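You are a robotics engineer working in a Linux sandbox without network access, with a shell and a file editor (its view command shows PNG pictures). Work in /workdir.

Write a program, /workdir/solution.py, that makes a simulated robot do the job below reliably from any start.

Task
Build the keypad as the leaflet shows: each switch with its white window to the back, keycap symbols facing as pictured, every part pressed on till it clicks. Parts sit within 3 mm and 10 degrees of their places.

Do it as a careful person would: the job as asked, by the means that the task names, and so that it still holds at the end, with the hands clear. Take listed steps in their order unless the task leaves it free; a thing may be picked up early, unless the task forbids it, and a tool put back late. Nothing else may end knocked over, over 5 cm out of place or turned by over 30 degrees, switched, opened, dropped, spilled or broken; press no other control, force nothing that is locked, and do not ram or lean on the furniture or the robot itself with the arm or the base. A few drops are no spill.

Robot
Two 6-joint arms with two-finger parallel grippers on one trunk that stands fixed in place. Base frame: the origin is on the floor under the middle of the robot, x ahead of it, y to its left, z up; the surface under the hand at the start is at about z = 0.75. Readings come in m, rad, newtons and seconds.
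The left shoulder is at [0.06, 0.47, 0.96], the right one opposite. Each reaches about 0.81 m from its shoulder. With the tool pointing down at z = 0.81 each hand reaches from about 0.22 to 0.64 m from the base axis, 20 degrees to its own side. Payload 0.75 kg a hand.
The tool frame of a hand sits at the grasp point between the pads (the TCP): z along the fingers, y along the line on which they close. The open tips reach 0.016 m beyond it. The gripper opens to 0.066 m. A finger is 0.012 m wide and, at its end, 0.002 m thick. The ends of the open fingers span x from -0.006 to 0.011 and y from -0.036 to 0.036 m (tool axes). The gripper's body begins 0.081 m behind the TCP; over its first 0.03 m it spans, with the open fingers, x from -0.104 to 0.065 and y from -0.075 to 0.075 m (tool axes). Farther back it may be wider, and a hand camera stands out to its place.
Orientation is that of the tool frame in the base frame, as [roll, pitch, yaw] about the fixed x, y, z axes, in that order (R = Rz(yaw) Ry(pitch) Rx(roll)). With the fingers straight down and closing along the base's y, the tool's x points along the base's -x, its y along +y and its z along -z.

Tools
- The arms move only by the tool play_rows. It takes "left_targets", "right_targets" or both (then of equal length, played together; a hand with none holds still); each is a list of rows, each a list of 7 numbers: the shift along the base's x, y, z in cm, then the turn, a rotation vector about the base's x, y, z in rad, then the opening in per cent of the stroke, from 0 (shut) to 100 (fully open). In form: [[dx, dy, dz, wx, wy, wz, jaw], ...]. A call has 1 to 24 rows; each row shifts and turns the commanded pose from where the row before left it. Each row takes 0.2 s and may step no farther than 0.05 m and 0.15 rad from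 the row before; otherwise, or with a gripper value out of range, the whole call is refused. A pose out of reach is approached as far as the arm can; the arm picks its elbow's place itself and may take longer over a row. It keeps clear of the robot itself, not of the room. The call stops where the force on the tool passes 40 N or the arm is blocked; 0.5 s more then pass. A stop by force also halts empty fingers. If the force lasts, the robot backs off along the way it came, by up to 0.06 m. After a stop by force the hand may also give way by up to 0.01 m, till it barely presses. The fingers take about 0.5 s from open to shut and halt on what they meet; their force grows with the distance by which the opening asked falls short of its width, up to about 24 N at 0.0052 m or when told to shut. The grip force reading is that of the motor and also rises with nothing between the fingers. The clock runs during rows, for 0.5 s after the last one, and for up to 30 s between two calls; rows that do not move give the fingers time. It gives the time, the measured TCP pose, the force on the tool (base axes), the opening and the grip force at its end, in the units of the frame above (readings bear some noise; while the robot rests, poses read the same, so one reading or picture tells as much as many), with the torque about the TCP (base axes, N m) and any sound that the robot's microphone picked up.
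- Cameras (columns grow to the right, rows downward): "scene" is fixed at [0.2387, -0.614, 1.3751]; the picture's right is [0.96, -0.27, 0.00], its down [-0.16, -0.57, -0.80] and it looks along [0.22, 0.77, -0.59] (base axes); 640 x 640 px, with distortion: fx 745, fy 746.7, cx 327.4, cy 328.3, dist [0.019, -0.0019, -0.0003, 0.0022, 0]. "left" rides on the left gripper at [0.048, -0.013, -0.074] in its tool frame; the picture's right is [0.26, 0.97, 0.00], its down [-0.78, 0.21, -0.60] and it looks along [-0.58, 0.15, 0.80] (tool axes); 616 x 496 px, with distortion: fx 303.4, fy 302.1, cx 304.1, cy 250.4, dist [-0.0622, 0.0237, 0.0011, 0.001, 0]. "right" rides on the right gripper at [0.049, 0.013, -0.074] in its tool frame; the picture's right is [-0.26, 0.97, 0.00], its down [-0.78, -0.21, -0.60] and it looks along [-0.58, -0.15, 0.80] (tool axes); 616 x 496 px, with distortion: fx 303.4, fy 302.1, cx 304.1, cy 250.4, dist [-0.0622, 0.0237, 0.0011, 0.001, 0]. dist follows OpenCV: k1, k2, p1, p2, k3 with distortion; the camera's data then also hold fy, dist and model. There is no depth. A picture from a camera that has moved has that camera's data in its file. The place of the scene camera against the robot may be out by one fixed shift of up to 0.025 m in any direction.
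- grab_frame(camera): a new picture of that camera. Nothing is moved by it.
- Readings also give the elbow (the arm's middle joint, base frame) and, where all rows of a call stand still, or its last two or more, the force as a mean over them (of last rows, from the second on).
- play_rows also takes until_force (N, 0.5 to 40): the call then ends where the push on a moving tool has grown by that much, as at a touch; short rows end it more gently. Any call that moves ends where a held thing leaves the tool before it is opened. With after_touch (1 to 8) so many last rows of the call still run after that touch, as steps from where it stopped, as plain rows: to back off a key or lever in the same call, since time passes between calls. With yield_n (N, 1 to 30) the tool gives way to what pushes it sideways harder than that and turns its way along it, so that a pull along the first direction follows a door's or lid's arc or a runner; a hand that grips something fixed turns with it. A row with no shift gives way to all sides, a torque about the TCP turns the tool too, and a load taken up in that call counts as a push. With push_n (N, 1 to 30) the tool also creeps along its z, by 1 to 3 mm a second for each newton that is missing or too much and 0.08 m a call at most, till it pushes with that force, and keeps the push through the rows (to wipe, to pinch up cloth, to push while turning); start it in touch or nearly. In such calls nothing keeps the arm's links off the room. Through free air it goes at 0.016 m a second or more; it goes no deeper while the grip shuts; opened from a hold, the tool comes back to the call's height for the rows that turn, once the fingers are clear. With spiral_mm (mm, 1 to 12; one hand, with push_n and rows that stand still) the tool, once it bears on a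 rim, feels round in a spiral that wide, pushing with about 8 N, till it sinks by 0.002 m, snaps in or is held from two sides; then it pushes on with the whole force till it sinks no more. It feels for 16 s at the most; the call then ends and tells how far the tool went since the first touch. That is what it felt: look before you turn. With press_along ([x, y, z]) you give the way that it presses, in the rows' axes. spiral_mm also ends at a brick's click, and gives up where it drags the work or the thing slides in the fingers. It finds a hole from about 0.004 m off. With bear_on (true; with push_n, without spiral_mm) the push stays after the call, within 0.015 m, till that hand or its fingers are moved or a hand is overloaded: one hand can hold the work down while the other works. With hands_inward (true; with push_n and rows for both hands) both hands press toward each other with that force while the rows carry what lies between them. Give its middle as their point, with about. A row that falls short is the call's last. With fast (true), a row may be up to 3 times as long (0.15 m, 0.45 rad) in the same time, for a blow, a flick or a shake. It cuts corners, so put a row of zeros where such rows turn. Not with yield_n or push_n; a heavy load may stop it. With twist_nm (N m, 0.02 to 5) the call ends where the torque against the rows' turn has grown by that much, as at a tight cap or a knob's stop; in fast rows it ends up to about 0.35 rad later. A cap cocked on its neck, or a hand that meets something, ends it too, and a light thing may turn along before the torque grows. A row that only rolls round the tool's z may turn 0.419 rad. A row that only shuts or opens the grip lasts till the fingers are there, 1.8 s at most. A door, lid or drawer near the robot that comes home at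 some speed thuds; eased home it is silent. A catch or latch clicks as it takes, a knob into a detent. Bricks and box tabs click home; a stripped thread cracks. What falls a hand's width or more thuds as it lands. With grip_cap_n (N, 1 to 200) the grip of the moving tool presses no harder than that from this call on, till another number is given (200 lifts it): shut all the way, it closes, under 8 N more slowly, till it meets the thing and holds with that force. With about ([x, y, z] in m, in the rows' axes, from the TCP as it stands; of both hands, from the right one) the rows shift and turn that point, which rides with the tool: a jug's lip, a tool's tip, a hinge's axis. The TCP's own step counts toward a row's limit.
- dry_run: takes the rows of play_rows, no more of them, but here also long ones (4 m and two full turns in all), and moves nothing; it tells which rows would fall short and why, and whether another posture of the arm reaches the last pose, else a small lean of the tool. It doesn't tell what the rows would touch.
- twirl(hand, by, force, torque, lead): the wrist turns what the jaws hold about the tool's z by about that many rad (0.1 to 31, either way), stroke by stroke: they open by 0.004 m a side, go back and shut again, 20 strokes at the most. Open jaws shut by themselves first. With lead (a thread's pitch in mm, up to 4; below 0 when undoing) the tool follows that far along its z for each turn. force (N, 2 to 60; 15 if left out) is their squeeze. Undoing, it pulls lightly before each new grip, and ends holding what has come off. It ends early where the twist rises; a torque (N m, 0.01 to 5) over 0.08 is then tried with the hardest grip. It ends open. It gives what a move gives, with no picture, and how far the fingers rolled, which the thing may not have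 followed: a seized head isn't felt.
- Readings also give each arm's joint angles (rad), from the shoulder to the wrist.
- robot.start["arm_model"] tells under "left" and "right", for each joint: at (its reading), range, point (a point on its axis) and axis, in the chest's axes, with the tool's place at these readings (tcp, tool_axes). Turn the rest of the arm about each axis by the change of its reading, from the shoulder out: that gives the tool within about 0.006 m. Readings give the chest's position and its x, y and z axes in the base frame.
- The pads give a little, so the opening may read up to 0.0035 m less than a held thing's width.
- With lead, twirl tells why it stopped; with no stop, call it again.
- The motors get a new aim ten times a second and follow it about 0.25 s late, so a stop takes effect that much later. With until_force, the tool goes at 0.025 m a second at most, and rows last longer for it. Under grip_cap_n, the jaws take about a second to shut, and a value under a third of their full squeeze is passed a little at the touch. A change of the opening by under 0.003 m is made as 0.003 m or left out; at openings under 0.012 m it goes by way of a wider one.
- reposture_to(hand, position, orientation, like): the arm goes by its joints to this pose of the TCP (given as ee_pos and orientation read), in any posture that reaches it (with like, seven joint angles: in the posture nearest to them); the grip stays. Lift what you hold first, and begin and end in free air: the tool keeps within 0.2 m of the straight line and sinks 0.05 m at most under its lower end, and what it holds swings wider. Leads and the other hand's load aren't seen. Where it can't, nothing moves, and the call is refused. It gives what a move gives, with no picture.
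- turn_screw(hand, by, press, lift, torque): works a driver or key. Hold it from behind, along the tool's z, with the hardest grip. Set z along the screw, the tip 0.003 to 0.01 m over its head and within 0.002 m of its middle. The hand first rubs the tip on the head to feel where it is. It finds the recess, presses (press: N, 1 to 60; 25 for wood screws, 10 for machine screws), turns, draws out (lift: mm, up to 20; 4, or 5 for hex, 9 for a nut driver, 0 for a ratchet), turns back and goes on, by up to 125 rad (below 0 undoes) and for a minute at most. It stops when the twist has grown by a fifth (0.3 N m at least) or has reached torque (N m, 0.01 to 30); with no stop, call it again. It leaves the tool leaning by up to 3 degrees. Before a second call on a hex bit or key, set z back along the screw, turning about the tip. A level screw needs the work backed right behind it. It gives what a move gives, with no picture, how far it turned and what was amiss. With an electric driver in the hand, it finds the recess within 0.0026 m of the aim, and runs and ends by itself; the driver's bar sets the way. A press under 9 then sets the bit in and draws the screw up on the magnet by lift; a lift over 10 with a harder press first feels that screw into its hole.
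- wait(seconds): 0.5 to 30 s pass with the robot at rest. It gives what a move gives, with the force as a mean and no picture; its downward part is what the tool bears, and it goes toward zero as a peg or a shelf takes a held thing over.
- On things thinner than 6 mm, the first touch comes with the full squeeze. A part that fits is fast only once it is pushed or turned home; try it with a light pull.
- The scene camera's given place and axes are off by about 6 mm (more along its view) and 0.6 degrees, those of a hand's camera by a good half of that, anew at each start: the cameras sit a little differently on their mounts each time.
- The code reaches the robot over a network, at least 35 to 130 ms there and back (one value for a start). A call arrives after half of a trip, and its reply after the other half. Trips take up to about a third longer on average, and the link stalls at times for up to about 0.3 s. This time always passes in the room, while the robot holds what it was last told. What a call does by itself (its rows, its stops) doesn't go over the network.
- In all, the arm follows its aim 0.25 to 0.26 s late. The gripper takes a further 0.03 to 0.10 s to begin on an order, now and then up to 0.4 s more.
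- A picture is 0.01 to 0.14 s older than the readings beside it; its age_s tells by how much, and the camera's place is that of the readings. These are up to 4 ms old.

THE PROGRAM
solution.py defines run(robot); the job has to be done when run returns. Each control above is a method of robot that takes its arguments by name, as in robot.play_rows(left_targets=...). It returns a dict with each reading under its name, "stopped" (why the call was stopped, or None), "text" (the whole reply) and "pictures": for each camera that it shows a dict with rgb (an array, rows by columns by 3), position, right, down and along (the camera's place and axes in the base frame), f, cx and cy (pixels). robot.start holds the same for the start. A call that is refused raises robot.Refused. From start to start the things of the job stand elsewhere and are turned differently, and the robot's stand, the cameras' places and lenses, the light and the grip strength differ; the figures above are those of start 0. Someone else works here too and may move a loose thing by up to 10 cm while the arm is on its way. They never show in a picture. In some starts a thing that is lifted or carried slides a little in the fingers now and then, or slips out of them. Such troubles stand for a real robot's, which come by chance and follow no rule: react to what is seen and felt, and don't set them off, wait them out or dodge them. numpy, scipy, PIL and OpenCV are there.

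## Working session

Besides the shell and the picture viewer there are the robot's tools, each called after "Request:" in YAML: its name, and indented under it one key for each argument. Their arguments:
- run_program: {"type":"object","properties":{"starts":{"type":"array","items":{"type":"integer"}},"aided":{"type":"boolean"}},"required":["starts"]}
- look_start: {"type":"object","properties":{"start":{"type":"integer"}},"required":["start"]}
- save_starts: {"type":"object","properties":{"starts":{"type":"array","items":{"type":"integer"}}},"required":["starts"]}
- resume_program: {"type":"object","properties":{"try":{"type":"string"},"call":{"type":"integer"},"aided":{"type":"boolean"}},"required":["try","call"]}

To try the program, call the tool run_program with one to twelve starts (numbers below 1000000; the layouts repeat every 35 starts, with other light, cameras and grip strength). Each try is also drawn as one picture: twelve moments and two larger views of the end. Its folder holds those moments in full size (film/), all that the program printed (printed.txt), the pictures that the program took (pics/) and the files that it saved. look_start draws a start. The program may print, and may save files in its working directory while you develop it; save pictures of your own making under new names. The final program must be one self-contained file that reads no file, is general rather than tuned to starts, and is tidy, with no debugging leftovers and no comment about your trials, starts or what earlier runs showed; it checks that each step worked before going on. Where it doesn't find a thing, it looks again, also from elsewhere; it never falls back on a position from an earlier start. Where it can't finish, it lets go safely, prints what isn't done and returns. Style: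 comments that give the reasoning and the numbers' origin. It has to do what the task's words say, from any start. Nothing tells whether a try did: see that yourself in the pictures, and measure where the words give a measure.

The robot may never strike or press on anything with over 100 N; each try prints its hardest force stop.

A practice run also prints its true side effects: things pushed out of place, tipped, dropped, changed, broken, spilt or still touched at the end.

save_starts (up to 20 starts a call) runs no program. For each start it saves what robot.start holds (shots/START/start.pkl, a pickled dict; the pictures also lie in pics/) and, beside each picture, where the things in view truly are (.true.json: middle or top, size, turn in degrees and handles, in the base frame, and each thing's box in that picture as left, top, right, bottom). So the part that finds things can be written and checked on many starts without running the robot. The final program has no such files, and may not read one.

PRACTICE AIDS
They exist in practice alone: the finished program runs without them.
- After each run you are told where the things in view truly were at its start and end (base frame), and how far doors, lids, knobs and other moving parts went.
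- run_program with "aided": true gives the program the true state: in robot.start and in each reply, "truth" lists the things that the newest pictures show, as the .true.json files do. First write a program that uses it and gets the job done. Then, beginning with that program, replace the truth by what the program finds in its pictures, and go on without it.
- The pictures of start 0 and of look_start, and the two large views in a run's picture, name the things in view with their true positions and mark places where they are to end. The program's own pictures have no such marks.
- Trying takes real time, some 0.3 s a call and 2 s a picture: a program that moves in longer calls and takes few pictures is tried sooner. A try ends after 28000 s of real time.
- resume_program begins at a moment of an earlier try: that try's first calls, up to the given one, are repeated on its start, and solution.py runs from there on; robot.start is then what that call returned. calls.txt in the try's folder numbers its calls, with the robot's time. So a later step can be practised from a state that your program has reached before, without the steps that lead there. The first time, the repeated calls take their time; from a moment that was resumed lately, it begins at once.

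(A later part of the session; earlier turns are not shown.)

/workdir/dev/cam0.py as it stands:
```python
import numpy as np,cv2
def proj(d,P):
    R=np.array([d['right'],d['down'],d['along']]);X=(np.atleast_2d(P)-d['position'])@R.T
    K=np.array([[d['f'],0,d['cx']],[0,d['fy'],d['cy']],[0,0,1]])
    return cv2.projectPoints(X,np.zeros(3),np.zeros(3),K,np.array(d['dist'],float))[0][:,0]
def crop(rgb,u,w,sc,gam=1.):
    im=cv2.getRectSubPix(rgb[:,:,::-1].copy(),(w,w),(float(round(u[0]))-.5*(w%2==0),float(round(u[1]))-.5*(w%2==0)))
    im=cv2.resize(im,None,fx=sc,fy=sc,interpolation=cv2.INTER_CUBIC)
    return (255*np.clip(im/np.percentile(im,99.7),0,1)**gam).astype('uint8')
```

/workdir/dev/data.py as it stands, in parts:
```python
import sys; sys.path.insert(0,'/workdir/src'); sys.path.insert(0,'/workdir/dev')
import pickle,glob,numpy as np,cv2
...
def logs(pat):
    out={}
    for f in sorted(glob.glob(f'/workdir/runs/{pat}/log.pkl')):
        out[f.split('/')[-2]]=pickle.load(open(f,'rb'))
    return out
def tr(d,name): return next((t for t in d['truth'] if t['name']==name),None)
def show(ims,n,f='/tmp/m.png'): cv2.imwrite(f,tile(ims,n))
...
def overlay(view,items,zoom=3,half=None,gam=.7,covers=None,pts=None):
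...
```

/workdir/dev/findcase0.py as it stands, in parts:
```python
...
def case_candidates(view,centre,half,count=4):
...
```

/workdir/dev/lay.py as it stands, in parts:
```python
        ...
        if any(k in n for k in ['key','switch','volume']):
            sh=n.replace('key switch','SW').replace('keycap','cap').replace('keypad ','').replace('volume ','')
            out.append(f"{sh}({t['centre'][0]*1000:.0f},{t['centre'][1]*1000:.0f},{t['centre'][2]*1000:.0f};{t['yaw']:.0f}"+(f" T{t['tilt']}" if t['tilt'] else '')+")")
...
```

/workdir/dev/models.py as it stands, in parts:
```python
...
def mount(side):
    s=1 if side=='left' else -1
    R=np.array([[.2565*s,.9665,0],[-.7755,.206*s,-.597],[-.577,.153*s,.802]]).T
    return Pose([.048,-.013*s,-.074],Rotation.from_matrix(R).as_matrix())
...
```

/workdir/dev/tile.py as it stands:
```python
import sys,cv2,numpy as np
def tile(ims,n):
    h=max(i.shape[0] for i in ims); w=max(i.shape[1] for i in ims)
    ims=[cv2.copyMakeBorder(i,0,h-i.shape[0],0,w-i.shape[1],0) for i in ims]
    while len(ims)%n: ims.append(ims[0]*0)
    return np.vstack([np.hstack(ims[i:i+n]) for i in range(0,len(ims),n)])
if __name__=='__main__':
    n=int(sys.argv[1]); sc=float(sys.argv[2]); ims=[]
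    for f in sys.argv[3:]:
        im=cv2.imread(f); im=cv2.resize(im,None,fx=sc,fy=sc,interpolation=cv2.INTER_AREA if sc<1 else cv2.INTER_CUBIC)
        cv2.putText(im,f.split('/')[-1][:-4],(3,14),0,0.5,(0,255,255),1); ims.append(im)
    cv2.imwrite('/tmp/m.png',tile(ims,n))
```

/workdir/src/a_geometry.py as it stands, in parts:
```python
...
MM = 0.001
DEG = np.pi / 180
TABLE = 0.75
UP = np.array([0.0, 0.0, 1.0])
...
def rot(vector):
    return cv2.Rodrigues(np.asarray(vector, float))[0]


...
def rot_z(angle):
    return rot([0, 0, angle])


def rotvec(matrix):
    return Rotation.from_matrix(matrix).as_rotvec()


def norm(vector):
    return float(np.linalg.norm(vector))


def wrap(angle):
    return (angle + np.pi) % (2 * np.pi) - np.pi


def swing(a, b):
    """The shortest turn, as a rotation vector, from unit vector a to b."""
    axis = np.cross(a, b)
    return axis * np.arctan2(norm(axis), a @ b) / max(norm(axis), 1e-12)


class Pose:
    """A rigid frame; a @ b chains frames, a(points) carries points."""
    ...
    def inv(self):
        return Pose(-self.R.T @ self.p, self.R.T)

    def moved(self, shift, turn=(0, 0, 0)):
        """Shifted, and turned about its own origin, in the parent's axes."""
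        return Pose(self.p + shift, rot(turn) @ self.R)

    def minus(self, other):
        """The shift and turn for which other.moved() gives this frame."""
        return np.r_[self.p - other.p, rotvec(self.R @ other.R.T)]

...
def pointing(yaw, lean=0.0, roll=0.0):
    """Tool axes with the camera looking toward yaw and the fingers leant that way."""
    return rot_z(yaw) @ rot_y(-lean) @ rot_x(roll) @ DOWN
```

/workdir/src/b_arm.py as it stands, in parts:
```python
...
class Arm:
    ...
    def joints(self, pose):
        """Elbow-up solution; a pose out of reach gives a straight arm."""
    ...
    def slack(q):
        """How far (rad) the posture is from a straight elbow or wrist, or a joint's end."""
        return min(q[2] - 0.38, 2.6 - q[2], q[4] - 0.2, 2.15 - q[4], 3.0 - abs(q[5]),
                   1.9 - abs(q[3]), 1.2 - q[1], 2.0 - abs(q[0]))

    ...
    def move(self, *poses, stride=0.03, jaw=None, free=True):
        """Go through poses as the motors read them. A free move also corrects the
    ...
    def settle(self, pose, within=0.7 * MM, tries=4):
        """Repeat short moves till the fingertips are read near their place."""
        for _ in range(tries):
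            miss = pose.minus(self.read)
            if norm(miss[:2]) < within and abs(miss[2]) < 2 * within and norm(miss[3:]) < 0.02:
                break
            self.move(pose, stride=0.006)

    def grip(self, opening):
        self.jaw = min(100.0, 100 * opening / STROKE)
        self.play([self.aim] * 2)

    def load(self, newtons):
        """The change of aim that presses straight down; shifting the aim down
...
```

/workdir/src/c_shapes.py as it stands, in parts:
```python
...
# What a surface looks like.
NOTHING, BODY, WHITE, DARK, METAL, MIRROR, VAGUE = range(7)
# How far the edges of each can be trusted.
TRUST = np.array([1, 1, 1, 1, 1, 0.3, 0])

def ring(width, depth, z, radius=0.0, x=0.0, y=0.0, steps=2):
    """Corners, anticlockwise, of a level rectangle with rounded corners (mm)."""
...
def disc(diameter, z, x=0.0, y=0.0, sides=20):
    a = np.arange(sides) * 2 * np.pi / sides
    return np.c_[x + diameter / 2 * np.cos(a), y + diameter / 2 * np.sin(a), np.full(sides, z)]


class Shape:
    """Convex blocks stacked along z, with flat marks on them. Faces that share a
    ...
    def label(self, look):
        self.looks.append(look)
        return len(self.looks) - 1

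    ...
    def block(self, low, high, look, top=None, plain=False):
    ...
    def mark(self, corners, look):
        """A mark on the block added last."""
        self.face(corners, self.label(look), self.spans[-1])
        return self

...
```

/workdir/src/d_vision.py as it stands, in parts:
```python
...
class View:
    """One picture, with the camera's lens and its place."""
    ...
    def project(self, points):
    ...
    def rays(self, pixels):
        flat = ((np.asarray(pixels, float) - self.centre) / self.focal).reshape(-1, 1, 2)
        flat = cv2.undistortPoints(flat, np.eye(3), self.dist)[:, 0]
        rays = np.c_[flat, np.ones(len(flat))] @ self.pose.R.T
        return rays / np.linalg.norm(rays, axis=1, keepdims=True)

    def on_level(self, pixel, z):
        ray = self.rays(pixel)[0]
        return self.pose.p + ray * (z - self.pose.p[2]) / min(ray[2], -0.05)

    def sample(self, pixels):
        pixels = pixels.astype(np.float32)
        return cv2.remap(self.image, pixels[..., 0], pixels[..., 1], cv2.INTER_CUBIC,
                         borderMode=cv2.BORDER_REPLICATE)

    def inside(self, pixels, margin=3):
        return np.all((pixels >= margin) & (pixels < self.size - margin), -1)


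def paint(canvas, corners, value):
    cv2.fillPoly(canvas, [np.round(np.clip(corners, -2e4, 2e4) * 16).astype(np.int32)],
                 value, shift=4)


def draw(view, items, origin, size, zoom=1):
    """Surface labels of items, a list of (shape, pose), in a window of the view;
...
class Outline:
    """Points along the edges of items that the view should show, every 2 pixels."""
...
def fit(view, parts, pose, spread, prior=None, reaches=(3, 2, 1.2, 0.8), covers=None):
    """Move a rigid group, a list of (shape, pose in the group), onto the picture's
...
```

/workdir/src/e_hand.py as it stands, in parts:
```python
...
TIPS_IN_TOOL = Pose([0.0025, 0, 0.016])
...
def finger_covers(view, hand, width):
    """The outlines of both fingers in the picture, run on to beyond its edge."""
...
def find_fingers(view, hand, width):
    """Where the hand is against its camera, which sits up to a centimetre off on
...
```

View /tmp/m.png

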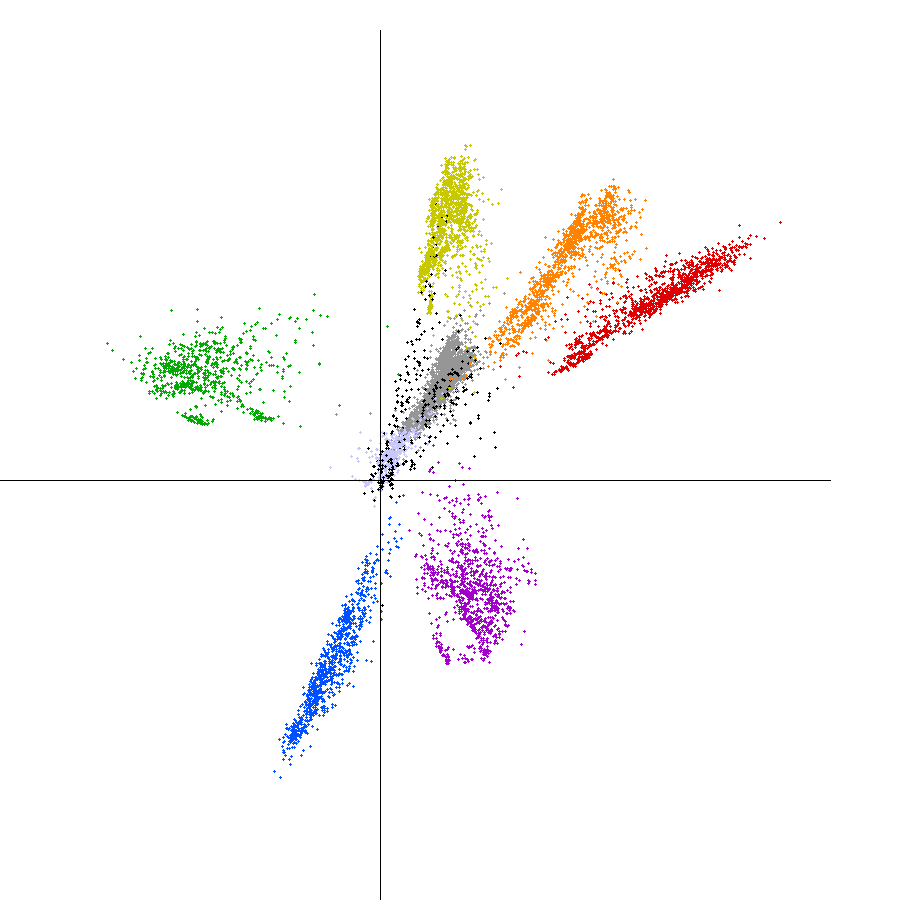

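```bash
cd /workdir && cat >> src/c_shapes.py <<'E'


# Sizes (mm) were fitted to close pictures, scaled by the usual key pitch of 19.05.
# The case's origin is the middle of its top, with x toward the shaft and y to the
# back; a part's origin is its middle.
CASE_HEIGHT = 22 * MM
KEY_X = (-38.05, -19.0, 0.05)
SHAFT_X = 36.0


def case_shape():
    edge = ring(120, 54, -1, 6, steps=4)
    shape = Shape().block(ring(120, 54, -22, 6, steps=4), edge, MIRROR, plain=True)
    shape.block(edge, ring(118, 52, 0, 5, steps=4), METAL)
    for x in KEY_X:
        shape.mark(ring(14.7, 14.7, 0, x=x), DARK)
    shape.block(disc(12.5, 0, SHAFT_X, sides=6), disc(12.5, 1, SHAFT_X, sides=6), MIRROR)
    return shape.block(disc(6, 1, SHAFT_X, sides=12), disc(6, 13, SHAFT_X, sides=12), MIRROR)


def switch_shape():
    def stem(z):
        arm = np.array([[2, -0.6, z], [2, 0.6, z], [0.6, 0.6, z]])
        return np.vstack([arm @ rot_z(k * np.pi / 2).T for k in range(4)])

    shape = Shape().block(disc(4, -9, sides=8), disc(4, -5.6, sides=8), DARK, plain=True)
    shape.block(ring(13.5, 13.5, -5.6), ring(13.7, 13.7, -0.8), DARK, plain=True)
    shape.block(ring(15.6, 15.6, -0.8), ring(15.6, 15.6, 0), BODY)
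    shape.block(ring(13.8, 13.8, 0, 0.6, steps=1), ring(13.35, 13.35, 5.3, 0.6, steps=1), BODY)
    shape.mark(ring(7.95, 3.25, 5.3, y=4.75), WHITE)
    return shape.block(stem(5.3), stem(9), TINTED)


def cap_shape(marks, look):
    shoulder = ring(14.9, 14.9, 3.9, 0.9)
    shape = Shape().block(ring(18, 18, -4.6, 1), shoulder, BODY)
    shape.mark(ring(4.6, 4.6, -4.6)[::-1], DARK)
    shape.block(shoulder, ring(14.4, 14.4, 4.6, 0.9), BODY, plain=True)
    for corners in marks:
        shape.mark(corners, look)
    return shape


def arrow(tip, base, half):
    corners = [(tip, 0, 4.6), (base, half, 4.6), (base, -half, 4.6)]
    return corners if tip > base else corners[::-1]


def knob_shape():
    shape = Shape().block(disc(21.7, -7.3, sides=24), disc(21.4, 7.3, sides=24), DARK)
    return shape
E
python - <<'E'
s=open('/workdir/src/c_shapes.py').read()
s=s.replace("""NOTHING, BODY, WHITE, DARK, METAL, MIRROR, VAGUE = range(7)""","""NOTHING, BODY, WHITE, DARK, METAL, MIRROR, TINTED, VAGUE = range(8)""").replace("[1, 1, 1, 1, 1, 0.3, 0]","[1, 1, 1, 1, 1, 0.3, 0.3, 0]")
open('/workdir/src/c_shapes.py','w').write(s)
E
cat > src/f_parts.py <<'E'
from e_hand import *  #DEV
# ------------------------------------------------------------------- parts

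CASE = case_shape()


class Part:
    def __init__(self, name, kind, shape, seat, hue=None, pale=None):
        self.name, self.kind, self.shape = name, kind, shape
        self.seat = Pose(np.array(seat) * MM)
        self.hue, self.pale = hue, pale
        self.half_height = shape.points[:, 2].max()


def part_list():
    """The parts in the leaflet's order, with their seats in the case's frame. hue
    (degrees) and pale (the weakest tint that is still this colour) are in the
    terms of View.tints; wood and racks have a hue of 55 and reach a tint of 0.24."""
    switch = switch_shape()
    back = cap_shape([arrow(-4.8, 0, 3.5), arrow(0.2, 4.95, 3.5)], DARK)
    play = cap_shape([arrow(4.7, -3.5, 4.7)], WHITE)
    record = cap_shape([disc(6.7, 4.6, y=1.65, sides=16), ring(8.6, 2, 4.6, y=-3.9)], WHITE)
    return [Part("blue switch", "switch", switch, (KEY_X[0], 0, 0.8), 253, 0.07),
            Part("orange switch", "switch", switch, (KEY_X[1], 0, 0.8), 50, 0.27),
            Part("purple switch", "switch", switch, (KEY_X[2], 0, 0.8), 305, 0.09),
            Part("yellow cap", "cap", back, (KEY_X[0], 0, 11), 76, 0.22),
            Part("green cap", "cap", play, (KEY_X[1], 0, 11), 152, 0.12),
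            Part("red cap", "cap", record, (KEY_X[2], 0, 11), 29, 0.22),
            Part("knob", "knob", knob_shape(), (SHAFT_X, 0, 11))]


def tints(image):
    """Hue (degrees), strength of tint and brightness of each pixel. The offsets
    calm the grain in dark places and take out the room's warm light."""
    r, g, b = np.moveaxis(np.maximum(image, 0), -1, 0)
    total = r + g + b + 24
    x, y = (r - g) / total - 0.01, (r + g - 2 * b) / total / np.sqrt(3) - 0.03
    return np.degrees(np.arctan2(y, x)), np.hypot(x, y), total / 3 - 8


def colouring(part, image):
    """0 to 1 for each pixel: how much it has the part's colour."""
    hue, tint, _ = tints(image)
    off = np.abs((hue - part.hue + 180) % 360 - 180)
    # Red, orange and yellow lie only some 23 degrees apart.
    limit = 12 if part.hue < 100 else 26
    return (np.clip(0.5 + (tint - part.pale) / 0.08, 0, 1)
            * np.clip(0.5 + (limit - off) / (0.6 * limit), 0, 1))


class Patch:
    """The pixels round a part, each with its vote for and against every look."""

    def __init__(self, view, part, place):
        self.view, self.part = view, part
        self.scale = view.focal[0] / ((place - view.pose.p) @ view.pose.R[:, 2])
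        half = int(min(19 * MM * self.scale, 120))
        self.origin = view.project(place).astype(int) - half
        self.size = np.array([2 * half + 1] * 2)
        pixels = self.origin + np.stack(np.meshgrid(*[np.arange(2 * half + 1)] * 2), -1)
        image = view.sample(pixels)
        free = view.inside(pixels, 0).astype(np.uint8)
        for cover in view.covers:
            paint(free, cover - self.origin, 0)
        _, tint, bright = tints(image)
        self.body = colouring(part, image) * free
        self.area = self.body.sum()
        lit = np.percentile(bright[self.body > 0.5], 75) if self.area > 20 and self.body.max() > .5 else 99
        self.centre = (self.body[..., None] * pixels).sum((0, 1)) / max(self.area, 1e-6)
        white = np.clip((bright / lit - 0.9) / 0.4, 0, 1) * np.clip((0.2 - tint) / 0.08, 0, 1)
        dark = np.clip((0.75 - bright / lit) / 0.3, 0, 1) * (1 - self.body)
        self.votes = np.zeros((len(TRUST),) + free.shape, np.float32)
        self.votes[BODY] = self.votes[TINTED] = (2 * self.body - 1) * free
        self.votes[WHITE] = (white - 1 + (1 - self.body) * (0.5 + 0.5 * white)) * free
        self.votes[DARK] = (0.9 * dark - 0.4 - 0.6 * self.body) * free

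    def looks(self, pose):
        labels, looks, _ = draw(self.view, [(self.part.shape, pose)], self.origin, self.size)
        return looks[labels]

    def agreement(self, looks):
        """About 1 where the drawn looks account for all of the colour seen."""
        return float(np.take_along_axis(self.votes, looks[None], 0).sum() / max(self.area, 20))

    def centred(self, R, z):
        """The part with these axes and its middle at that height, laid over the colour."""
        pose = Pose(self.view.on_level(self.centre, z), R)
        looks = self.looks(pose)
        moments = cv2.moments(((looks == BODY) | (looks == TINTED)).astype(np.uint8))
        drawn = np.array([moments["m10"], moments["m01"]]) / max(moments["m00"], 1)
        shift = np.round(self.centre - self.origin - drawn).astype(int)
        pose.p = self.view.on_level(self.view.project(pose.p) + shift, z)
        return self.agreement(np.roll(looks, shift[::-1], (0, 1))), pose


def attitudes(tilts):
    """Axes for every way a part may lie with one of these tilts, 15 to 22 degrees apart."""
    for tilt in np.array(tilts) * DEG:
        count = max(1, int(round(16 * np.sin(tilt))))
        for way in np.arange(count) * 2 * np.pi / count:
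            lean = rot(tilt * np.array([np.cos(way), np.sin(way), 0]))
            for spin in np.arange(0, 360, 15) * DEG:
                yield lean @ rot_z(spin)


def best_fit(patch, axes, heights, count, looseness):
    ranked = sorted((patch.centred(R, z) for R in axes for z in heights), key=lambda c: -c[0])
    results, tried = [], []
    for _, start in ranked:
        if len(tried) == count:
            break
        if any(norm(start.minus(other)[3:]) < 25 * DEG for other in tried):
            continue
        tried.append(start)
        pose, edges = fit(patch.view, [(patch.part.shape, Pose())], start,
                          [8 * MM] * 3 + [looseness, looseness, 20 * DEG],
                          reaches=(3, 2, 1.5, 1, 0.8))
        results.append((patch.agreement(patch.looks(pose)), edges, pose))
    return sorted(results, key=lambda r: -r[0] - r[1])
E
cat > /tmp/a.py <<'E'
import sys,time; sys.path.insert(0,'/workdir/dev')
from bundle import *
from models import mount
from f_parts import *
PL={p.name:p for p in part_list()}
def nm(n): return n.replace('key switch','switch').replace('keycap','cap').replace('volume ','')
out=[];ims=[]
for s,L in logs('011_*').items():
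  M={}
  for d in L:
    cam=d['cam']
    if cam=='scene': continue
    v=View(d)
    if cam not in M:
        h,sc=find_fingers(v,v.pose@mount(cam).inv()@TIPS_IN_TOOL,d['width']); M[cam]=v.pose.inv()@h
    v.pose=v.pose@mount(cam).inv()@TIPS_IN_TOOL@M[cam].inv()
    v.covers=finger_covers(v,v.pose@M[cam],d['width'])
    name=d['tag']; t=tr(d,name)
    if t is None or 'case' in name or 'knob' in name: continue
    part=PL[nm(name)]; t0=time.time()
    P=Patch(v,part,np.array(t['centre']))
    if P.area<20: print(s,name,'none'); continue
    P=Patch(v,part,v.on_level(P.centre,.76))
    hs=[TABLE+part.half_height,TABLE+part.half_height+.009]
    up=best_fit(P,list(attitudes([0])),hs,4,4*DEG); t1=time.time()
    any_=best_fit(P,list(attitudes([25,47,70,92,114,136,158,180])),[.759],8,15*DEG); t2=time.time()
    f=lambda r:'%.2f+%.2f T%3.0f y%4.0f'%(r[0],r[1],r[2].tilt/DEG,wrap(r[2].yaw-t['yaw']*DEG)/DEG)
    line=f"{s[9:]:2} {part.name:13} T{t['tilt']:2.0f} | {f(up[0])} | {f(up[1])} || {f(any_[0])} | {t1-t0:.1f} {t2-t1:.1f}"
    bad=t['tilt'] or up[0][0]+up[0][1]<1.5 or abs(wrap(up[0][2].yaw-t['yaw']*DEG))>8*DEG or up[0][0]+up[0][1]-up[1][0]-up[1][1]<.1
    out.append(up[0][:2])
    if bad:
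        print(line); r=max(up[0],any_[0],key=lambda r:r[0]+r[1])
        ims.append(label(overlay(v,[(part.shape,r[2])],3,40),line[:17]))
print(np.percentile(out,[5,25,50,75],axis=0).T*100)
show(ims[:24],6)
E
python /tmp/a.py
```

```text
11 red cap       T46 | 0.43+0.36 T  2 y  87 | 0.44+0.34 T  2 y -93 || 0.99+0.72 T 46 y  15 | 0.1 0.8
18 red cap       T 0 | 1.02+0.70 T  2 y  -4 | 1.03+0.69 T  2 y  -4 || 0.73+0.50 T 28 y 178 | 0.1 0.8
21 blue switch   T92 | 0.45+0.38 T  1 y  89 | 0.47+0.30 T  2 y 120 || 0.91+0.71 T 92 y-173 | 0.1 1.0
22 orange switch T33 | 0.58+0.26 T  2 y-166 | 0.41+0.39 T  3 y  90 || 0.97+0.51 T 38 y   2 | 0.1 1.2
22 yellow cap    T39 | 0.59+0.31 T  1 y -16 | 0.54+0.25 T  1 y -92 || 0.84+0.75 T 43 y  -7 | 0.1 0.8
22 red cap       T 0 | 1.08+0.83 T  2 y  -2 | 1.08+0.83 T  2 y  -2 || 0.87+0.51 T 22 y   4 | 0.1 0.9
011_start25 blue key switch none
25 purple switch T 0 | 1.04+0.66 T  4 y  -3 | 1.03+0.66 T  4 y  -3 || 1.03+0.66 T  5 y  -3 | 0.1 1.0
25 red cap       T 0 | 1.10+0.85 T  3 y  -4 | 1.10+0.84 T  3 y  -5 || 0.96+0.58 T 14 y  -3 | 0.1 0.9
27 orange switch T 0 | 0.49+0.83 T  2 y  -1 | 0.03+0.74 T  4 y  88 || 0.46+0.85 T  4 y  -2 | 0.1 1.0
27 purple switch T 0 | 0.99+0.70 T  1 y  -1 | 0.97+0.70 T  1 y  -1 || 0.98+0.71 T  4 y  -2 | 0.1 1.0
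27 red cap       T 0 | 1.10+0.87 T  3 y  -1 | 1.10+0.86 T  3 y  -1 || 0.67+0.66 T157 y -41 | 0.1 0.8
32 orange switch T 0 | 0.40+0.76 T  1 y  -4 | 0.22+0.37 T  2 y -80 || 0.41+0.76 T  1 y  -5 | 0.1 1.0
32 yellow cap    T 0 | -0.72+0.20 T  2 y  47 | -0.76+0.17 T  1 y 148 || 0.07+0.17 T 73 y-135 | 0.1 1.1
34 purple switch T 0 | 1.07+0.76 T  1 y  -6 | 1.07+0.76 T  2 y  -6 || 1.07+0.76 T  2 y  -6 | 0.1 1.0
34 yellow cap    T 0 | 0.58+0.41 T  2 y  91 | 0.56+0.41 T  2 y 176 || 0.72+0.38 T 66 y  54 | 0.1 0.8
35 blue switch   T 0 | 0.98+0.64 T  3 y  -3 | 0.97+0.64 T  3 y  -4 || 0.97+0.63 T  4 y  -4 | 0.1 1.0
35 orange switch T 0 | 0.99+0.73 T  2 y  -2 | 0.99+0.73 T  2 y  -2 || 0.99+0.73 T  3 y  -2 | 0.1 1.0
35 purple switch T 0 | 0.83+0.41 T  1 y  -2 | 0.56+0.20 T  1 y -30 || 0.85+0.42 T  4 y  -2 | 0.1 1.0
35 green cap     T180 | 0.72+0.44 T  2 y  88 | 0.69+0.45 T  1 y 178 || 0.86+0.80 T179 y -76 | 0.1 0.8
36 blue switch   T 0 | 0.99+0.78 T  2 y   0 | 0.99+0.78 T  2 y   0 || 0.84+0.62 T 24 y  -8 | 0.1 1.0
36 purple switch T 0 | 1.00+0.79 T  2 y   0 | 0.99+0.79 T  2 y   0 || 1.01+0.78 T  2 y  -0 | 0.1 0.9
36 green cap     T41 | 0.55+0.35 T  1 y -91 | 0.44+0.42 T  1 y -17 || 0.96+0.76 T 45 y  -3 | 0.1 0.8
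8  orange switch T 0 | 0.59+0.40 T  1 y  -1 | 0.55+0.25 T  0 y -17 || 0.75+0.35 T 17 y   3 | 0.1 0.9
8  purple switch T79 | 0.37+0.19 T  0 y  63 | 0.20+0.25 T  1 y -97 || 0.83+0.45 T 76 y  -1 | 0.1 0.9
9  blue switch   T 0 | 0.95+0.44 T  1 y   2 | 0.80+0.45 T  5 y-178 || 0.95+0.46 T 12 y   5 | 0.1 1.0
9  green cap     T 0 | 0.91+0.75 T  6 y   2 | 0.91+0.75 T  6 y   2 || 0.91+0.74 T  7 y   2 | 0.1 0.8
[[ 43.9  82.8  97.3 101.1]
 [ 32.3  64.3  74.9  83.2]]
```

View /tmp/m.png

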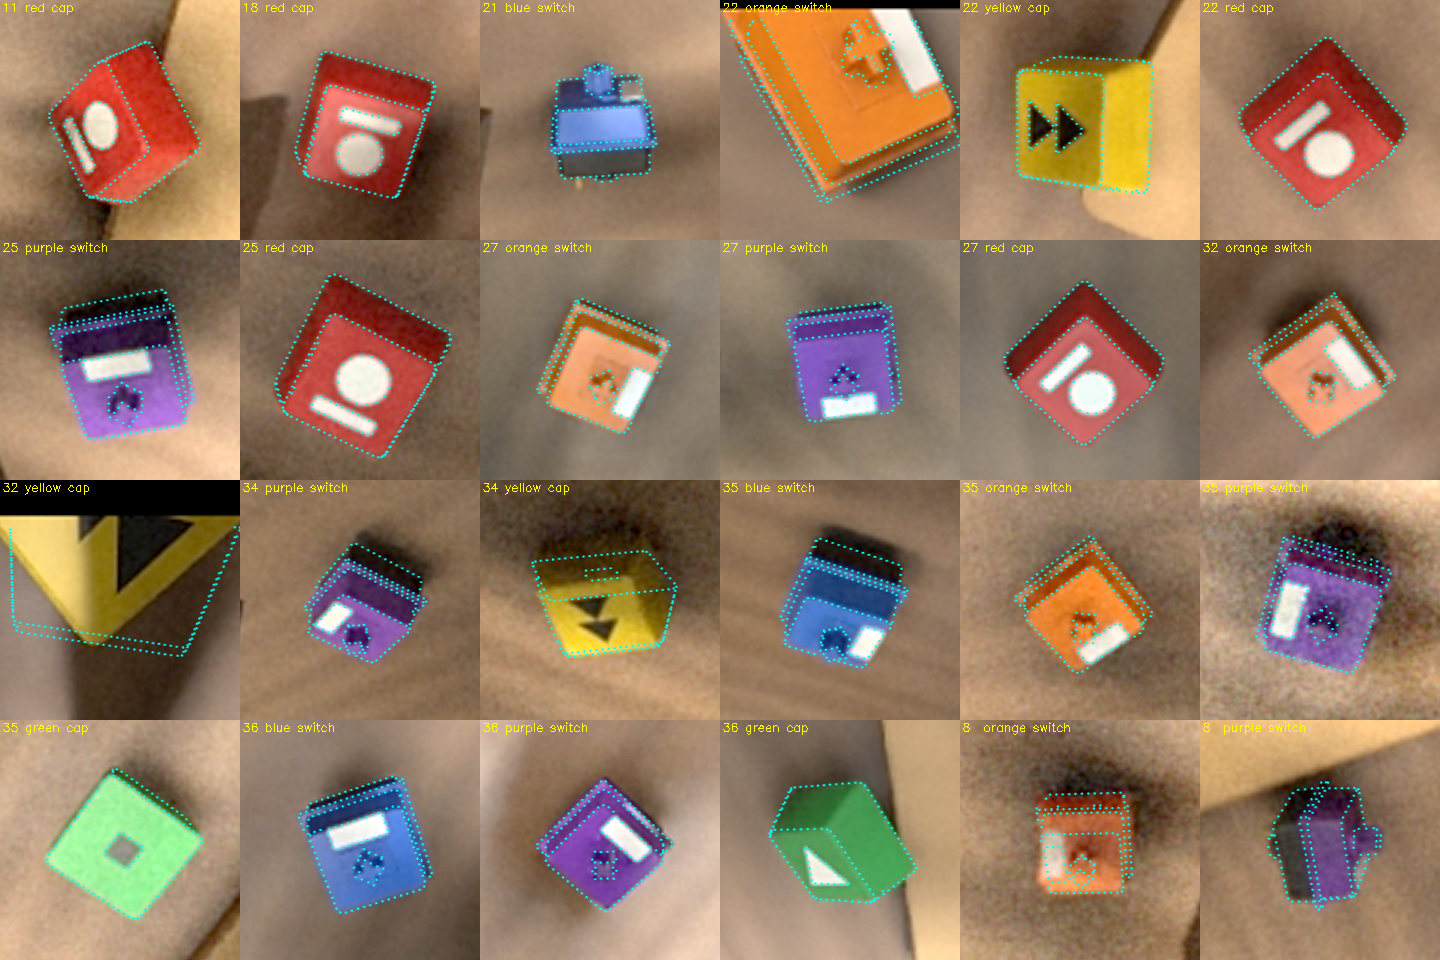

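```bash
cd /workdir && cat >> src/d_vision.py <<'E'


def slide(view, parts, pose, reach):
    """The group moved across the picture, by up to reach (m), to where its outline
    meets the most contrast."""
    line = Outline(view, [(shape, pose @ place) for shape, place in parts], view.covers)
    if len(line.points) < 12:
        return pose
    distance = norm(pose.p - view.pose.p)
    span = min(reach * view.focal[0] / distance, 45)
    steps = np.arange(-int(span / 1.5), int(span / 1.5) + 1) * 1.5
    shifts = np.array(list(itertools.product(steps, steps)))
    some = slice(0, None, 1 + len(line.points) // 150)
    pixels, normals = view.project(line.points[some]) + shifts[:, None], line.normals[some]
    a, b = (np.log(view.sample(pixels + k * normals).clip(0) + 12) for k in (1.5, -1.5))
    trust = np.minimum(TRUST[line.inner], TRUST[line.outer])[some]
    contrast = np.tanh(np.linalg.norm(a - b, axis=2) / 0.4) @ trust
    best = shifts[(contrast * (1 - 0.1 * (shifts ** 2).sum(1) / span ** 2)).argmax()]
    return Pose(view.pose.p + view.rays(view.project(pose.p) + best)[0] * distance, pose.R)


def silhouette(view, shape, pose):
    return cv2.convexHull(view.project(pose(shape.points)).astype(np.float32))[:, 0]
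E
cat > src/g_robot.py <<'E'
from f_parts import *  #DEV
from b_arm import *  #DEV
# ---------------------------------------------------- an arm with its camera


class Hand(Arm):
    """An arm that is told where its fingertips should truly be.

    The hand leans up to 7 degrees from its reading. That lean stays nearly the
    same when seen from the shoulder, so it is learnt once and turned with the arm."""

    def __init__(self, robot, side):
        super().__init__(robot, side)
        self.lean, self.rise = np.zeros(3), 0.0
        self.camera_in_tool = self.read.inv() @ View(robot.start["pictures"][side]).pose
        self.camera = TIPS_IN_TOOL.inv() @ self.camera_in_tool
        self.held, self.held_at = None, None

    def heading(self, place):
        return rot_z(np.arctan2(*(place - self.shoulder)[1::-1]))

    def truly(self, read):
        return read.moved(self.rise * UP, self.heading(read.p) @ self.lean) @ TIPS_IN_TOOL

    def as_read(self, pose):
        tool = pose @ TIPS_IN_TOOL.inv()
        return tool.moved(-self.rise * UP, -self.heading(tool.p) @ self.lean)

    @property
    def pose(self):
        return self.truly(self.read)

    def room(self, pose):
        return self.slack(self.joints(self.as_read(pose)))

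    def go(self, *poses, **how):
        self.move(*[self.as_read(pose) for pose in poses], **how)

    def reach(self, pose, **how):
        self.settle(self.as_read(pose), **how)

    def place_view(self, view):
        view.hand = self.truly(view.read)
        view.pose = view.hand @ self.camera
        view.covers = finger_covers(view, view.hand, view.width)
        return view

    def look(self):
        reply = self.robot.grab_frame(camera=self.side)
        view = View(reply["pictures"][self.side])
        view.read, view.width = view.pose @ self.camera_in_tool.inv(), self.width
        view.truth = reply.get("truth")  #DEV
        view.picture = reply["pictures"][self.side]  #DEV
        return self.place_view(view)

    def find_own_fingers(self, view):
        hand, score = find_fingers(view, view.hand, view.width)
        self.camera = hand.inv() @ view.pose
        self.place_view(view)
        return score

    def level(self, view, case, share=1.0):
        """Learn the lean and height error from the case, which lies level on the table."""
        before = view.pose.inv() @ case
        self.lean = self.lean + share * self.heading(view.read.p).T @ swing(case.R[:, 2], UP)
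        case = self.place_view(view).pose @ before
        self.rise += share * (TABLE + CASE_HEIGHT - case.p[2])
        return self.place_view(view).pose @ before
E
cat > dev/mech.py <<'E'
import sys; sys.path.insert(0,'/workdir/src'); sys.path.insert(0,'/workdir/dev')
from g_robot import *
from findcase0 import case_candidates
from data import overlay,label,tile
import pickle
np.set_printoptions(precision=1,suppress=True,linewidth=170)
def nm(n): return n.replace('key switch','switch').replace('keycap','cap').replace('volume ','').replace('keypad ','')
class Rig:
    def __init__(s,robot,side='left'):
        s.robot=robot; s.h=Hand(robot,side); s.T={}; s.note(robot.start['truth']); s.P={p.name:p for p in part_list()}
        s.group=[(CASE,Pose())]; s.ims=[]; s.log=[]; s.f=open('out.txt','w')
    def say(s,*a): print(*a,file=s.f,flush=True)
    def note(s,t): s.T.update({nm(x['name']):x for x in t})
    def true(s,n): t=s.T[n]; return Pose(t['centre'],rot_z(t['yaw']*DEG))
    def look(s,tag=''):
        v=s.h.look(); s.note(v.truth); s.log.append(dict(v.picture,tag=tag,truth=v.truth,width=v.width,cam=s.h.side,campose=v.pose,hand=v.hand)); return v
    def rel(s,n):
        c=s.true('case'); t=s.T[n]; return f"truth {(c.inv()(np.array(t['centre']))*1000-[0,0,5]-s.P[n].seat.p*1000*[1,1,0])} yaw {wrap((t['yaw']-s.T['case']['yaw'])*DEG)/DEG:.0f} T{t['tilt']}"
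    def over(s,p,R,d):
        h=s.h; ray=R@[-.4,.1*h.sign,.92]; return Pose(p-ray*d-R@h.camera.p,R)
    def start(s):
        h=s.h; h.go(s.over(s.true('case').p,pointing(-.6*h.sign),.2)); v=s.look('case'); s.say('fingers',h.find_own_fingers(v))
        s.refind(v); s.case=h.level(v,s.case); s.say('lean',h.lean/DEG,h.rise*1000)
    def refind(s,v):
        c=s.true('case').p*[1,1,0]+[0,0,.772]
        s.case,sc=max([fit(v,s.group,p,[.02]*3+[5*DEG]*3,reaches=(6,4,3,2,1.2,.8)) for _,p in case_candidates(v,c,.12,3)],key=lambda r:r[1]); s.say('case',round(sc,2))
    def see(s,v,part,guess):
        if part.kind=='knob':
            g=[(part.shape,Pose())]; return fit(v,g,slide(v,g,guess,.015),[.004]*3+[1*DEG]*3)
        P=Patch(v,part,guess.p); P=Patch(v,part,v.on_level(P.centre,guess.p[2]))
        r=best_fit(P,list(attitudes([0])),[guess.p[2]],3,1.5*DEG)[0]; return r[2],r[0]+r[1]
    def pick(s,name,dz,flip=None):
        h=s.h; part=s.P[name]
        # the hand's yaw at the case
        if flip is None: flip=max((0,np.pi),key=lambda f:-abs(h.joints(Pose(s.case.p,pointing(s.case.yaw+f)))[5]))
        s.flip=flip; G=Pose([0,0,dz*MM],pointing(flip)); pose=s.true(name)
        if part.kind=='knob': pose.R=rot_z(-.6*h.sign-flip)
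        h.go(Pose(np.r_[h.pose.p[:2],max(h.pose.p[2],.81)],h.pose.R),(pose@G).moved([0,0,.05]),jaw=.036)
        for up in (.03,.012):
            v=s.look(name)
            if norm(s.true(name).p-pose.p)>.02:
                pose=Pose(s.true(name).p,s.true(name).R if part.kind!='knob' else pose.R); h.go((pose@G).moved([0,0,.05])); v=s.look(name)
            p,sc=s.see(v,part,pose); pose=Pose(p.p,rot_z(p.yaw)); s.say(name,'seen',round(sc,2),(p.p-s.true(name).p)*1000,round(p.tilt/DEG,1))
            h.go((pose@G).moved([0,0,.012 if up>.02 else 0]),stride=.01)
        h.reach(pose@G); s.say(' at',(h.pose.p-(pose@G).p)*1000)
        h.held,h.held_at=part,h.pose.inv()@pose
        h.grip(0); s.say(' width',h.width*1000); v=s.look('grip'); s.inhand(v)
        h.go(h.pose.moved([0,0,.045]))
    def inhand(s,v):
        h=s.h; g=[(h.held.shape,Pose())]; near=[v.covers[1 if h.sign>0 else 0]]
        p,sc=fit(v,g,v.hand@h.held_at,[.002]*3+[4*DEG]*3,covers=near,reaches=(4,3,2,1.2,.8)); h.held_at=v.hand.inv()@p
        s.say(' in hand',round(sc,2),h.held_at.p*1000,rotvec(h.held_at.R@pointing(s.flip))/DEG)
        s.ims.append(label(overlay(v,[(h.held.shape,p)],3,55,covers=near),h.held.name)); return p
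    def both(s,v,quiet=False):
        h=s.h; p=s.inhand(v); v.covers=v.covers+[silhouette(v,h.held.shape,p)]
        if norm((s.true('case').p-s.case.p)[:2])>.03: s.say('case moved'); s.refind(v)
        c=Pose(s.case.p,rot_z(s.case.yaw))
        s.case,sc=fit(v,s.group,slide(v,s.group,c,.008),[.005]*3+[2*DEG]*3,reaches=(4,3,2,1.2,.8))
        r=s.case.inv()@p; s.say('  case',round(sc,2),'tilt',round(s.case.tilt/DEG,1),'part at',(r.p-h.held.seat.p*[1,1,0])*1000,rotvec(r.R)/DEG,s.rel(h.held.name),'F',h.force)
        return r
    def goal(s,z,off=(0,0)):
        h=s.h; seat=Pose(h.held.seat.p*[1,1,0]+[off[0]*MM,off[1]*MM,z*MM])
        return s.case@seat@h.held_at.inv()
    def hover(s,z,off=(0,0)):
        h=s.h; h.go(s.goal(z+20,off)); s.both(s.look('hover'))
        for i in range(3):
            g=s.goal(z,off); h.go(g,stride=.008); h.reach(g,within=.0005); r=s.both(s.look('hover'))
            if norm(s.goal(z,off).minus(h.pose)[:2])<.0005: break
    def press(s,forces):
        h=s.h; base=h.aim.copy(); z0=h.pose.p
        for f in forces:
            h.play([base+h.load(f)]*2); s.say('  press',f,(h.pose.p-z0)*1000,'F',h.force,'w',h.width*1000,[l for l in h.reply['text'].splitlines() if 'ound' in l or 'lick' in l or 'heard' in l])
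            if h.sounds: s.say(list(h.reply)); break
        h.sounds=[]
        return base
    def done(s):
        cv2.imwrite('ims.png',tile(s.ims,6)); pickle.dump(s.log,open('log.pkl','wb'))
E
cat > solution.py <<'E'
import sys; sys.path.insert(0,'/workdir/dev')
from mech import *
def run(robot):
    r=Rig(robot); h=r.h
    try:
        r.start()
        for name,dz,hov,seat in [('blue switch',1.2,12,1),('orange switch',1.2,12,1),('yellow cap',-2,18,11),('knob',0,24,11)]:
            r.pick(name,dz); r.hover(hov)
            h.go(r.goal(seat),stride=.004,free=False); r.both(r.look('down'))
            base=r.press([5,10,15,20,26,32]); x=r.both(r.look('pressed'))
            h.play([base]); h.grip(.03); h.go(h.pose.moved([0,0,.04])); v=r.look('after'); r.say('AFTER',r.rel(name))
            r.group.append((r.P[name].shape,Pose(r.P[name].seat.p*[1,1,0]+x.p*[0,0,1])))
    finally: r.done()
E
```

```text
(no output)
```

Request:
run_program:
  starts: [23]
  aided: true

```text
start 23: the program crashed; ended at 36 s after 36 calls; force stops 1, the hardest at 40 N; side effects: pad switch is still touched; picture: runs/012_start23/film.png
truly, at the start (base frame, m): keypad case middle [0.439, 0.067, 0.767], turned 149.0 degrees; blue key switch middle [0.293, 0.303, 0.759], turned -11.0 degrees; orange key switch middle [0.492, 0.164, 0.759], turned -137.0 degrees; purple key switch middle [0.445, 0.338, 0.759], turned -66.0 degrees; yellow keycap middle [0.403, 0.229, 0.764], turned -99.0 degrees; green keycap middle [0.263, 0.266, 0.755], turned 164.0 degrees; red keycap middle [0.317, 0.073, 0.755], turned -141.0 degrees; volume knob middle [0.284, 0.163, 0.758], turned -63.0 degrees; switch rack middle [0.399, 0.25, 0.755], turned -90.0 degrees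; keycap rack middle [0.399, -0.07, 0.755], turned -90.0 degrees; red patch lead middle [0.335, 0.547, 0.754]; fuse middle [0.407, -0.253, 0.77], turned -90.0 degrees; leaflet middle [0.633, 0.05, 0.883], turned -89.0 degrees; preamp valve middle [0.477, -0.253, 0.789], turned -90.0 degrees; fuse cap middle [0.407, -0.305, 0.78], turned -90.0 degrees; yellow power lead middle [0.233, 0.547, 0.752]
truly, at the end (base frame, m): keypad case middle [0.44, 0.067, 0.767], turned 149.0 degrees; blue key switch middle [0.477, 0.046, 0.779], turned 151.0 degrees; orange key switch middle [0.492, 0.164, 0.759], turned -137.0 degrees; purple key switch middle [0.445, 0.338, 0.759], turned -66.0 degrees; yellow keycap middle [0.403, 0.229, 0.764], turned -99.0 degrees; green keycap middle [0.263, 0.266, 0.755], turned 164.0 degrees; red keycap middle [0.317, 0.073, 0.755], turned -141.0 degrees; volume knob middle [0.284, 0.163, 0.758], turned -63.0 degrees; keycap rack middle [0.399, -0.07, 0.755], turned -90.0 degrees; leaflet middle [0.633, 0.05, 0.883], turned -89.0 degrees; switch rack middle [0.399, 0.25, 0.755], turned -90.0 degrees; preamp valve middle [0.477, -0.253, 0.789], turned -90.0 degrees; power valve middle [0.549, -0.253, 0.8], turned -90.0 degrees; fuse middle [0.407, -0.253, 0.77], turned -90.0 degrees; valve rack middle [0.477, -0.305, 0.76], turned -90.0 degrees; rectifier valve middle [0.549, -0.305, 0.804], turned -90.0 degrees
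Traceback (most recent call last):
  File "solution.py", line 10, in run
    base=r.press([5,10,15,20,26,32]); x=r.both(r.look('pressed'))
  File "/workdir/dev/mech.py", line 72, in press
    h.play([base+h.load(f)]*2); s.say('  press',f,(h.pose.p-z0)*1000,'F',h.force,'w',h.width*1000,[l for l in h.reply['text'].splitlines() if 'ound' in l or 'lick' in l or 'heard' in l])
    ~~~~~~^^^^^^^^^^^^^^^^^^^^
  File "/workdir/src/b_arm.py", line 87, in play
    raise Blocked(reply["stopped"])
b_arm.Blocked: stopped in row 2 (left hand): the force on the tool passed its limit at 40 N (the readings are from after the stop); the commanded pose is now the measured one
```

```bash
cd /workdir && cat runs/012_start23/out.txt | sed 's/  */ /g'; cp runs/012_start23/ims.png /tmp/m.png
```

```text
fingers 0.9677410066246134
case 0.63
lean [ 0.7 -0.5 0. ] 0.1974344279972451
blue switch seen 1.58 [2. 5. 2.] 0.4
blue switch seen 1.48 [2. 4.6 2.1] 0.2
 at [ 0.3 -0.4 -0.8]
 width 12.6
 in hand 0.21 [ 0.4 -0. 0.4] [ 0.3 -1.8 0.1]
 in hand 0.42 [ 0.3 -0.9 0.3] [-0.5 -1.9 0.6]
 case 0.68 tilt 0.4 part at [ 5.9 0.9 26.4] [-0.5 0. -0.6] truth [ 2.2 -0.5 19. ] yaw 0 T3 F [-13.1 15. 1.1]
 in hand 0.23 [-0. -1. 0.5] [-1.6 -2.2 1.3]
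 case 0.7 tilt 0.9 part at [ 0.5 0.6 12.9] [-1.7 1. -0.7] truth [-3.1 -1.4 6. ] yaw 1 T1 F [-1.4 1. 5.1]
 in hand 0.25 [ 2. -1.4 0. ] [-1.8 0.1 1.3]
 case 0.7 tilt 1.4 part at [ 3.3 0.2 13.3] [-0.7 -2. -0.1] truth [-2.6 -2.3 6. ] yaw 2 T0 F [-9.3 7.2 6.7]
 in hand 0.21 [ 2.4 -1.3 -1.5] [-0.8 0.3 0.9]
 case 0.71 tilt 3.6 part at [-0.2 -1.2 14.2] [ 5.3 -0.8 0.5] truth [-4.8 -2.4 7. ] yaw 2 T10 F [-9.7 7.2 5.4]
 in hand 0.25 [ 1.6 -1.5 -1.1] [ 0.3 0.8 -0.9]
 case 0.71 tilt 1.6 part at [-0.8 0.2 14.2] [-2.7 1.4 1.9] truth [-5.3 -1.6 6. ] yaw 2 T10 F [-8.8 9.3 21.3]
 press 5 [ 0.2 -0. -0.1] F [-0.6 -1.5 30.2] w 3.0 []
```

View /tmp/m.png

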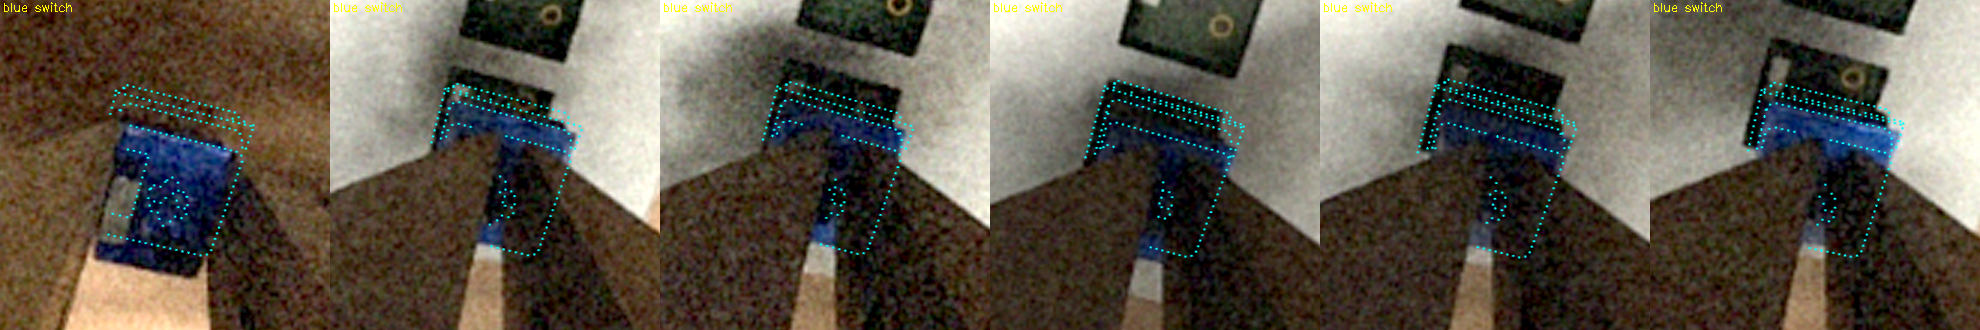

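```bash
cd /workdir && cat > /tmp/a.py <<'E'
import sys,time; sys.path.insert(0,'/workdir/dev')
from mech import *
from data import *
from cam0 import crop
L=pickle.load(open('/workdir/runs/012_start23/log.pkl','rb'))
ims=[]
for d in L[1:5]:
    t=tr(d,'blue key switch'); print(d['tag'],t['centre'],t['tilt'],d['hand'].p*1000,d['width'],d['rgb'].mean())
    ims.append(crop(d['rgb'],(308,200),130,3,.7))
ims.append(cv2.resize(L[3]['rgb'][:,:,::-1],(484,390)))
show(ims,3)
E
python /tmp/a.py
```

```text
blue switch [0.293, 0.303, 0.759] 0 [298.  301.2 814.6] 0.0359 43.12013968894009
blue switch [0.293, 0.303, 0.759] 0 [296.6 309.9 772.7] 0.0359 38.82990220465019
grip [0.292, 0.305, 0.759] 4 [297.2 308.6 761. ] 0.0126 40.886283994902946
hover [0.47, 0.049, 0.791] 3 [468.3  54.  798.4] 0.003 59.148030564865245
```

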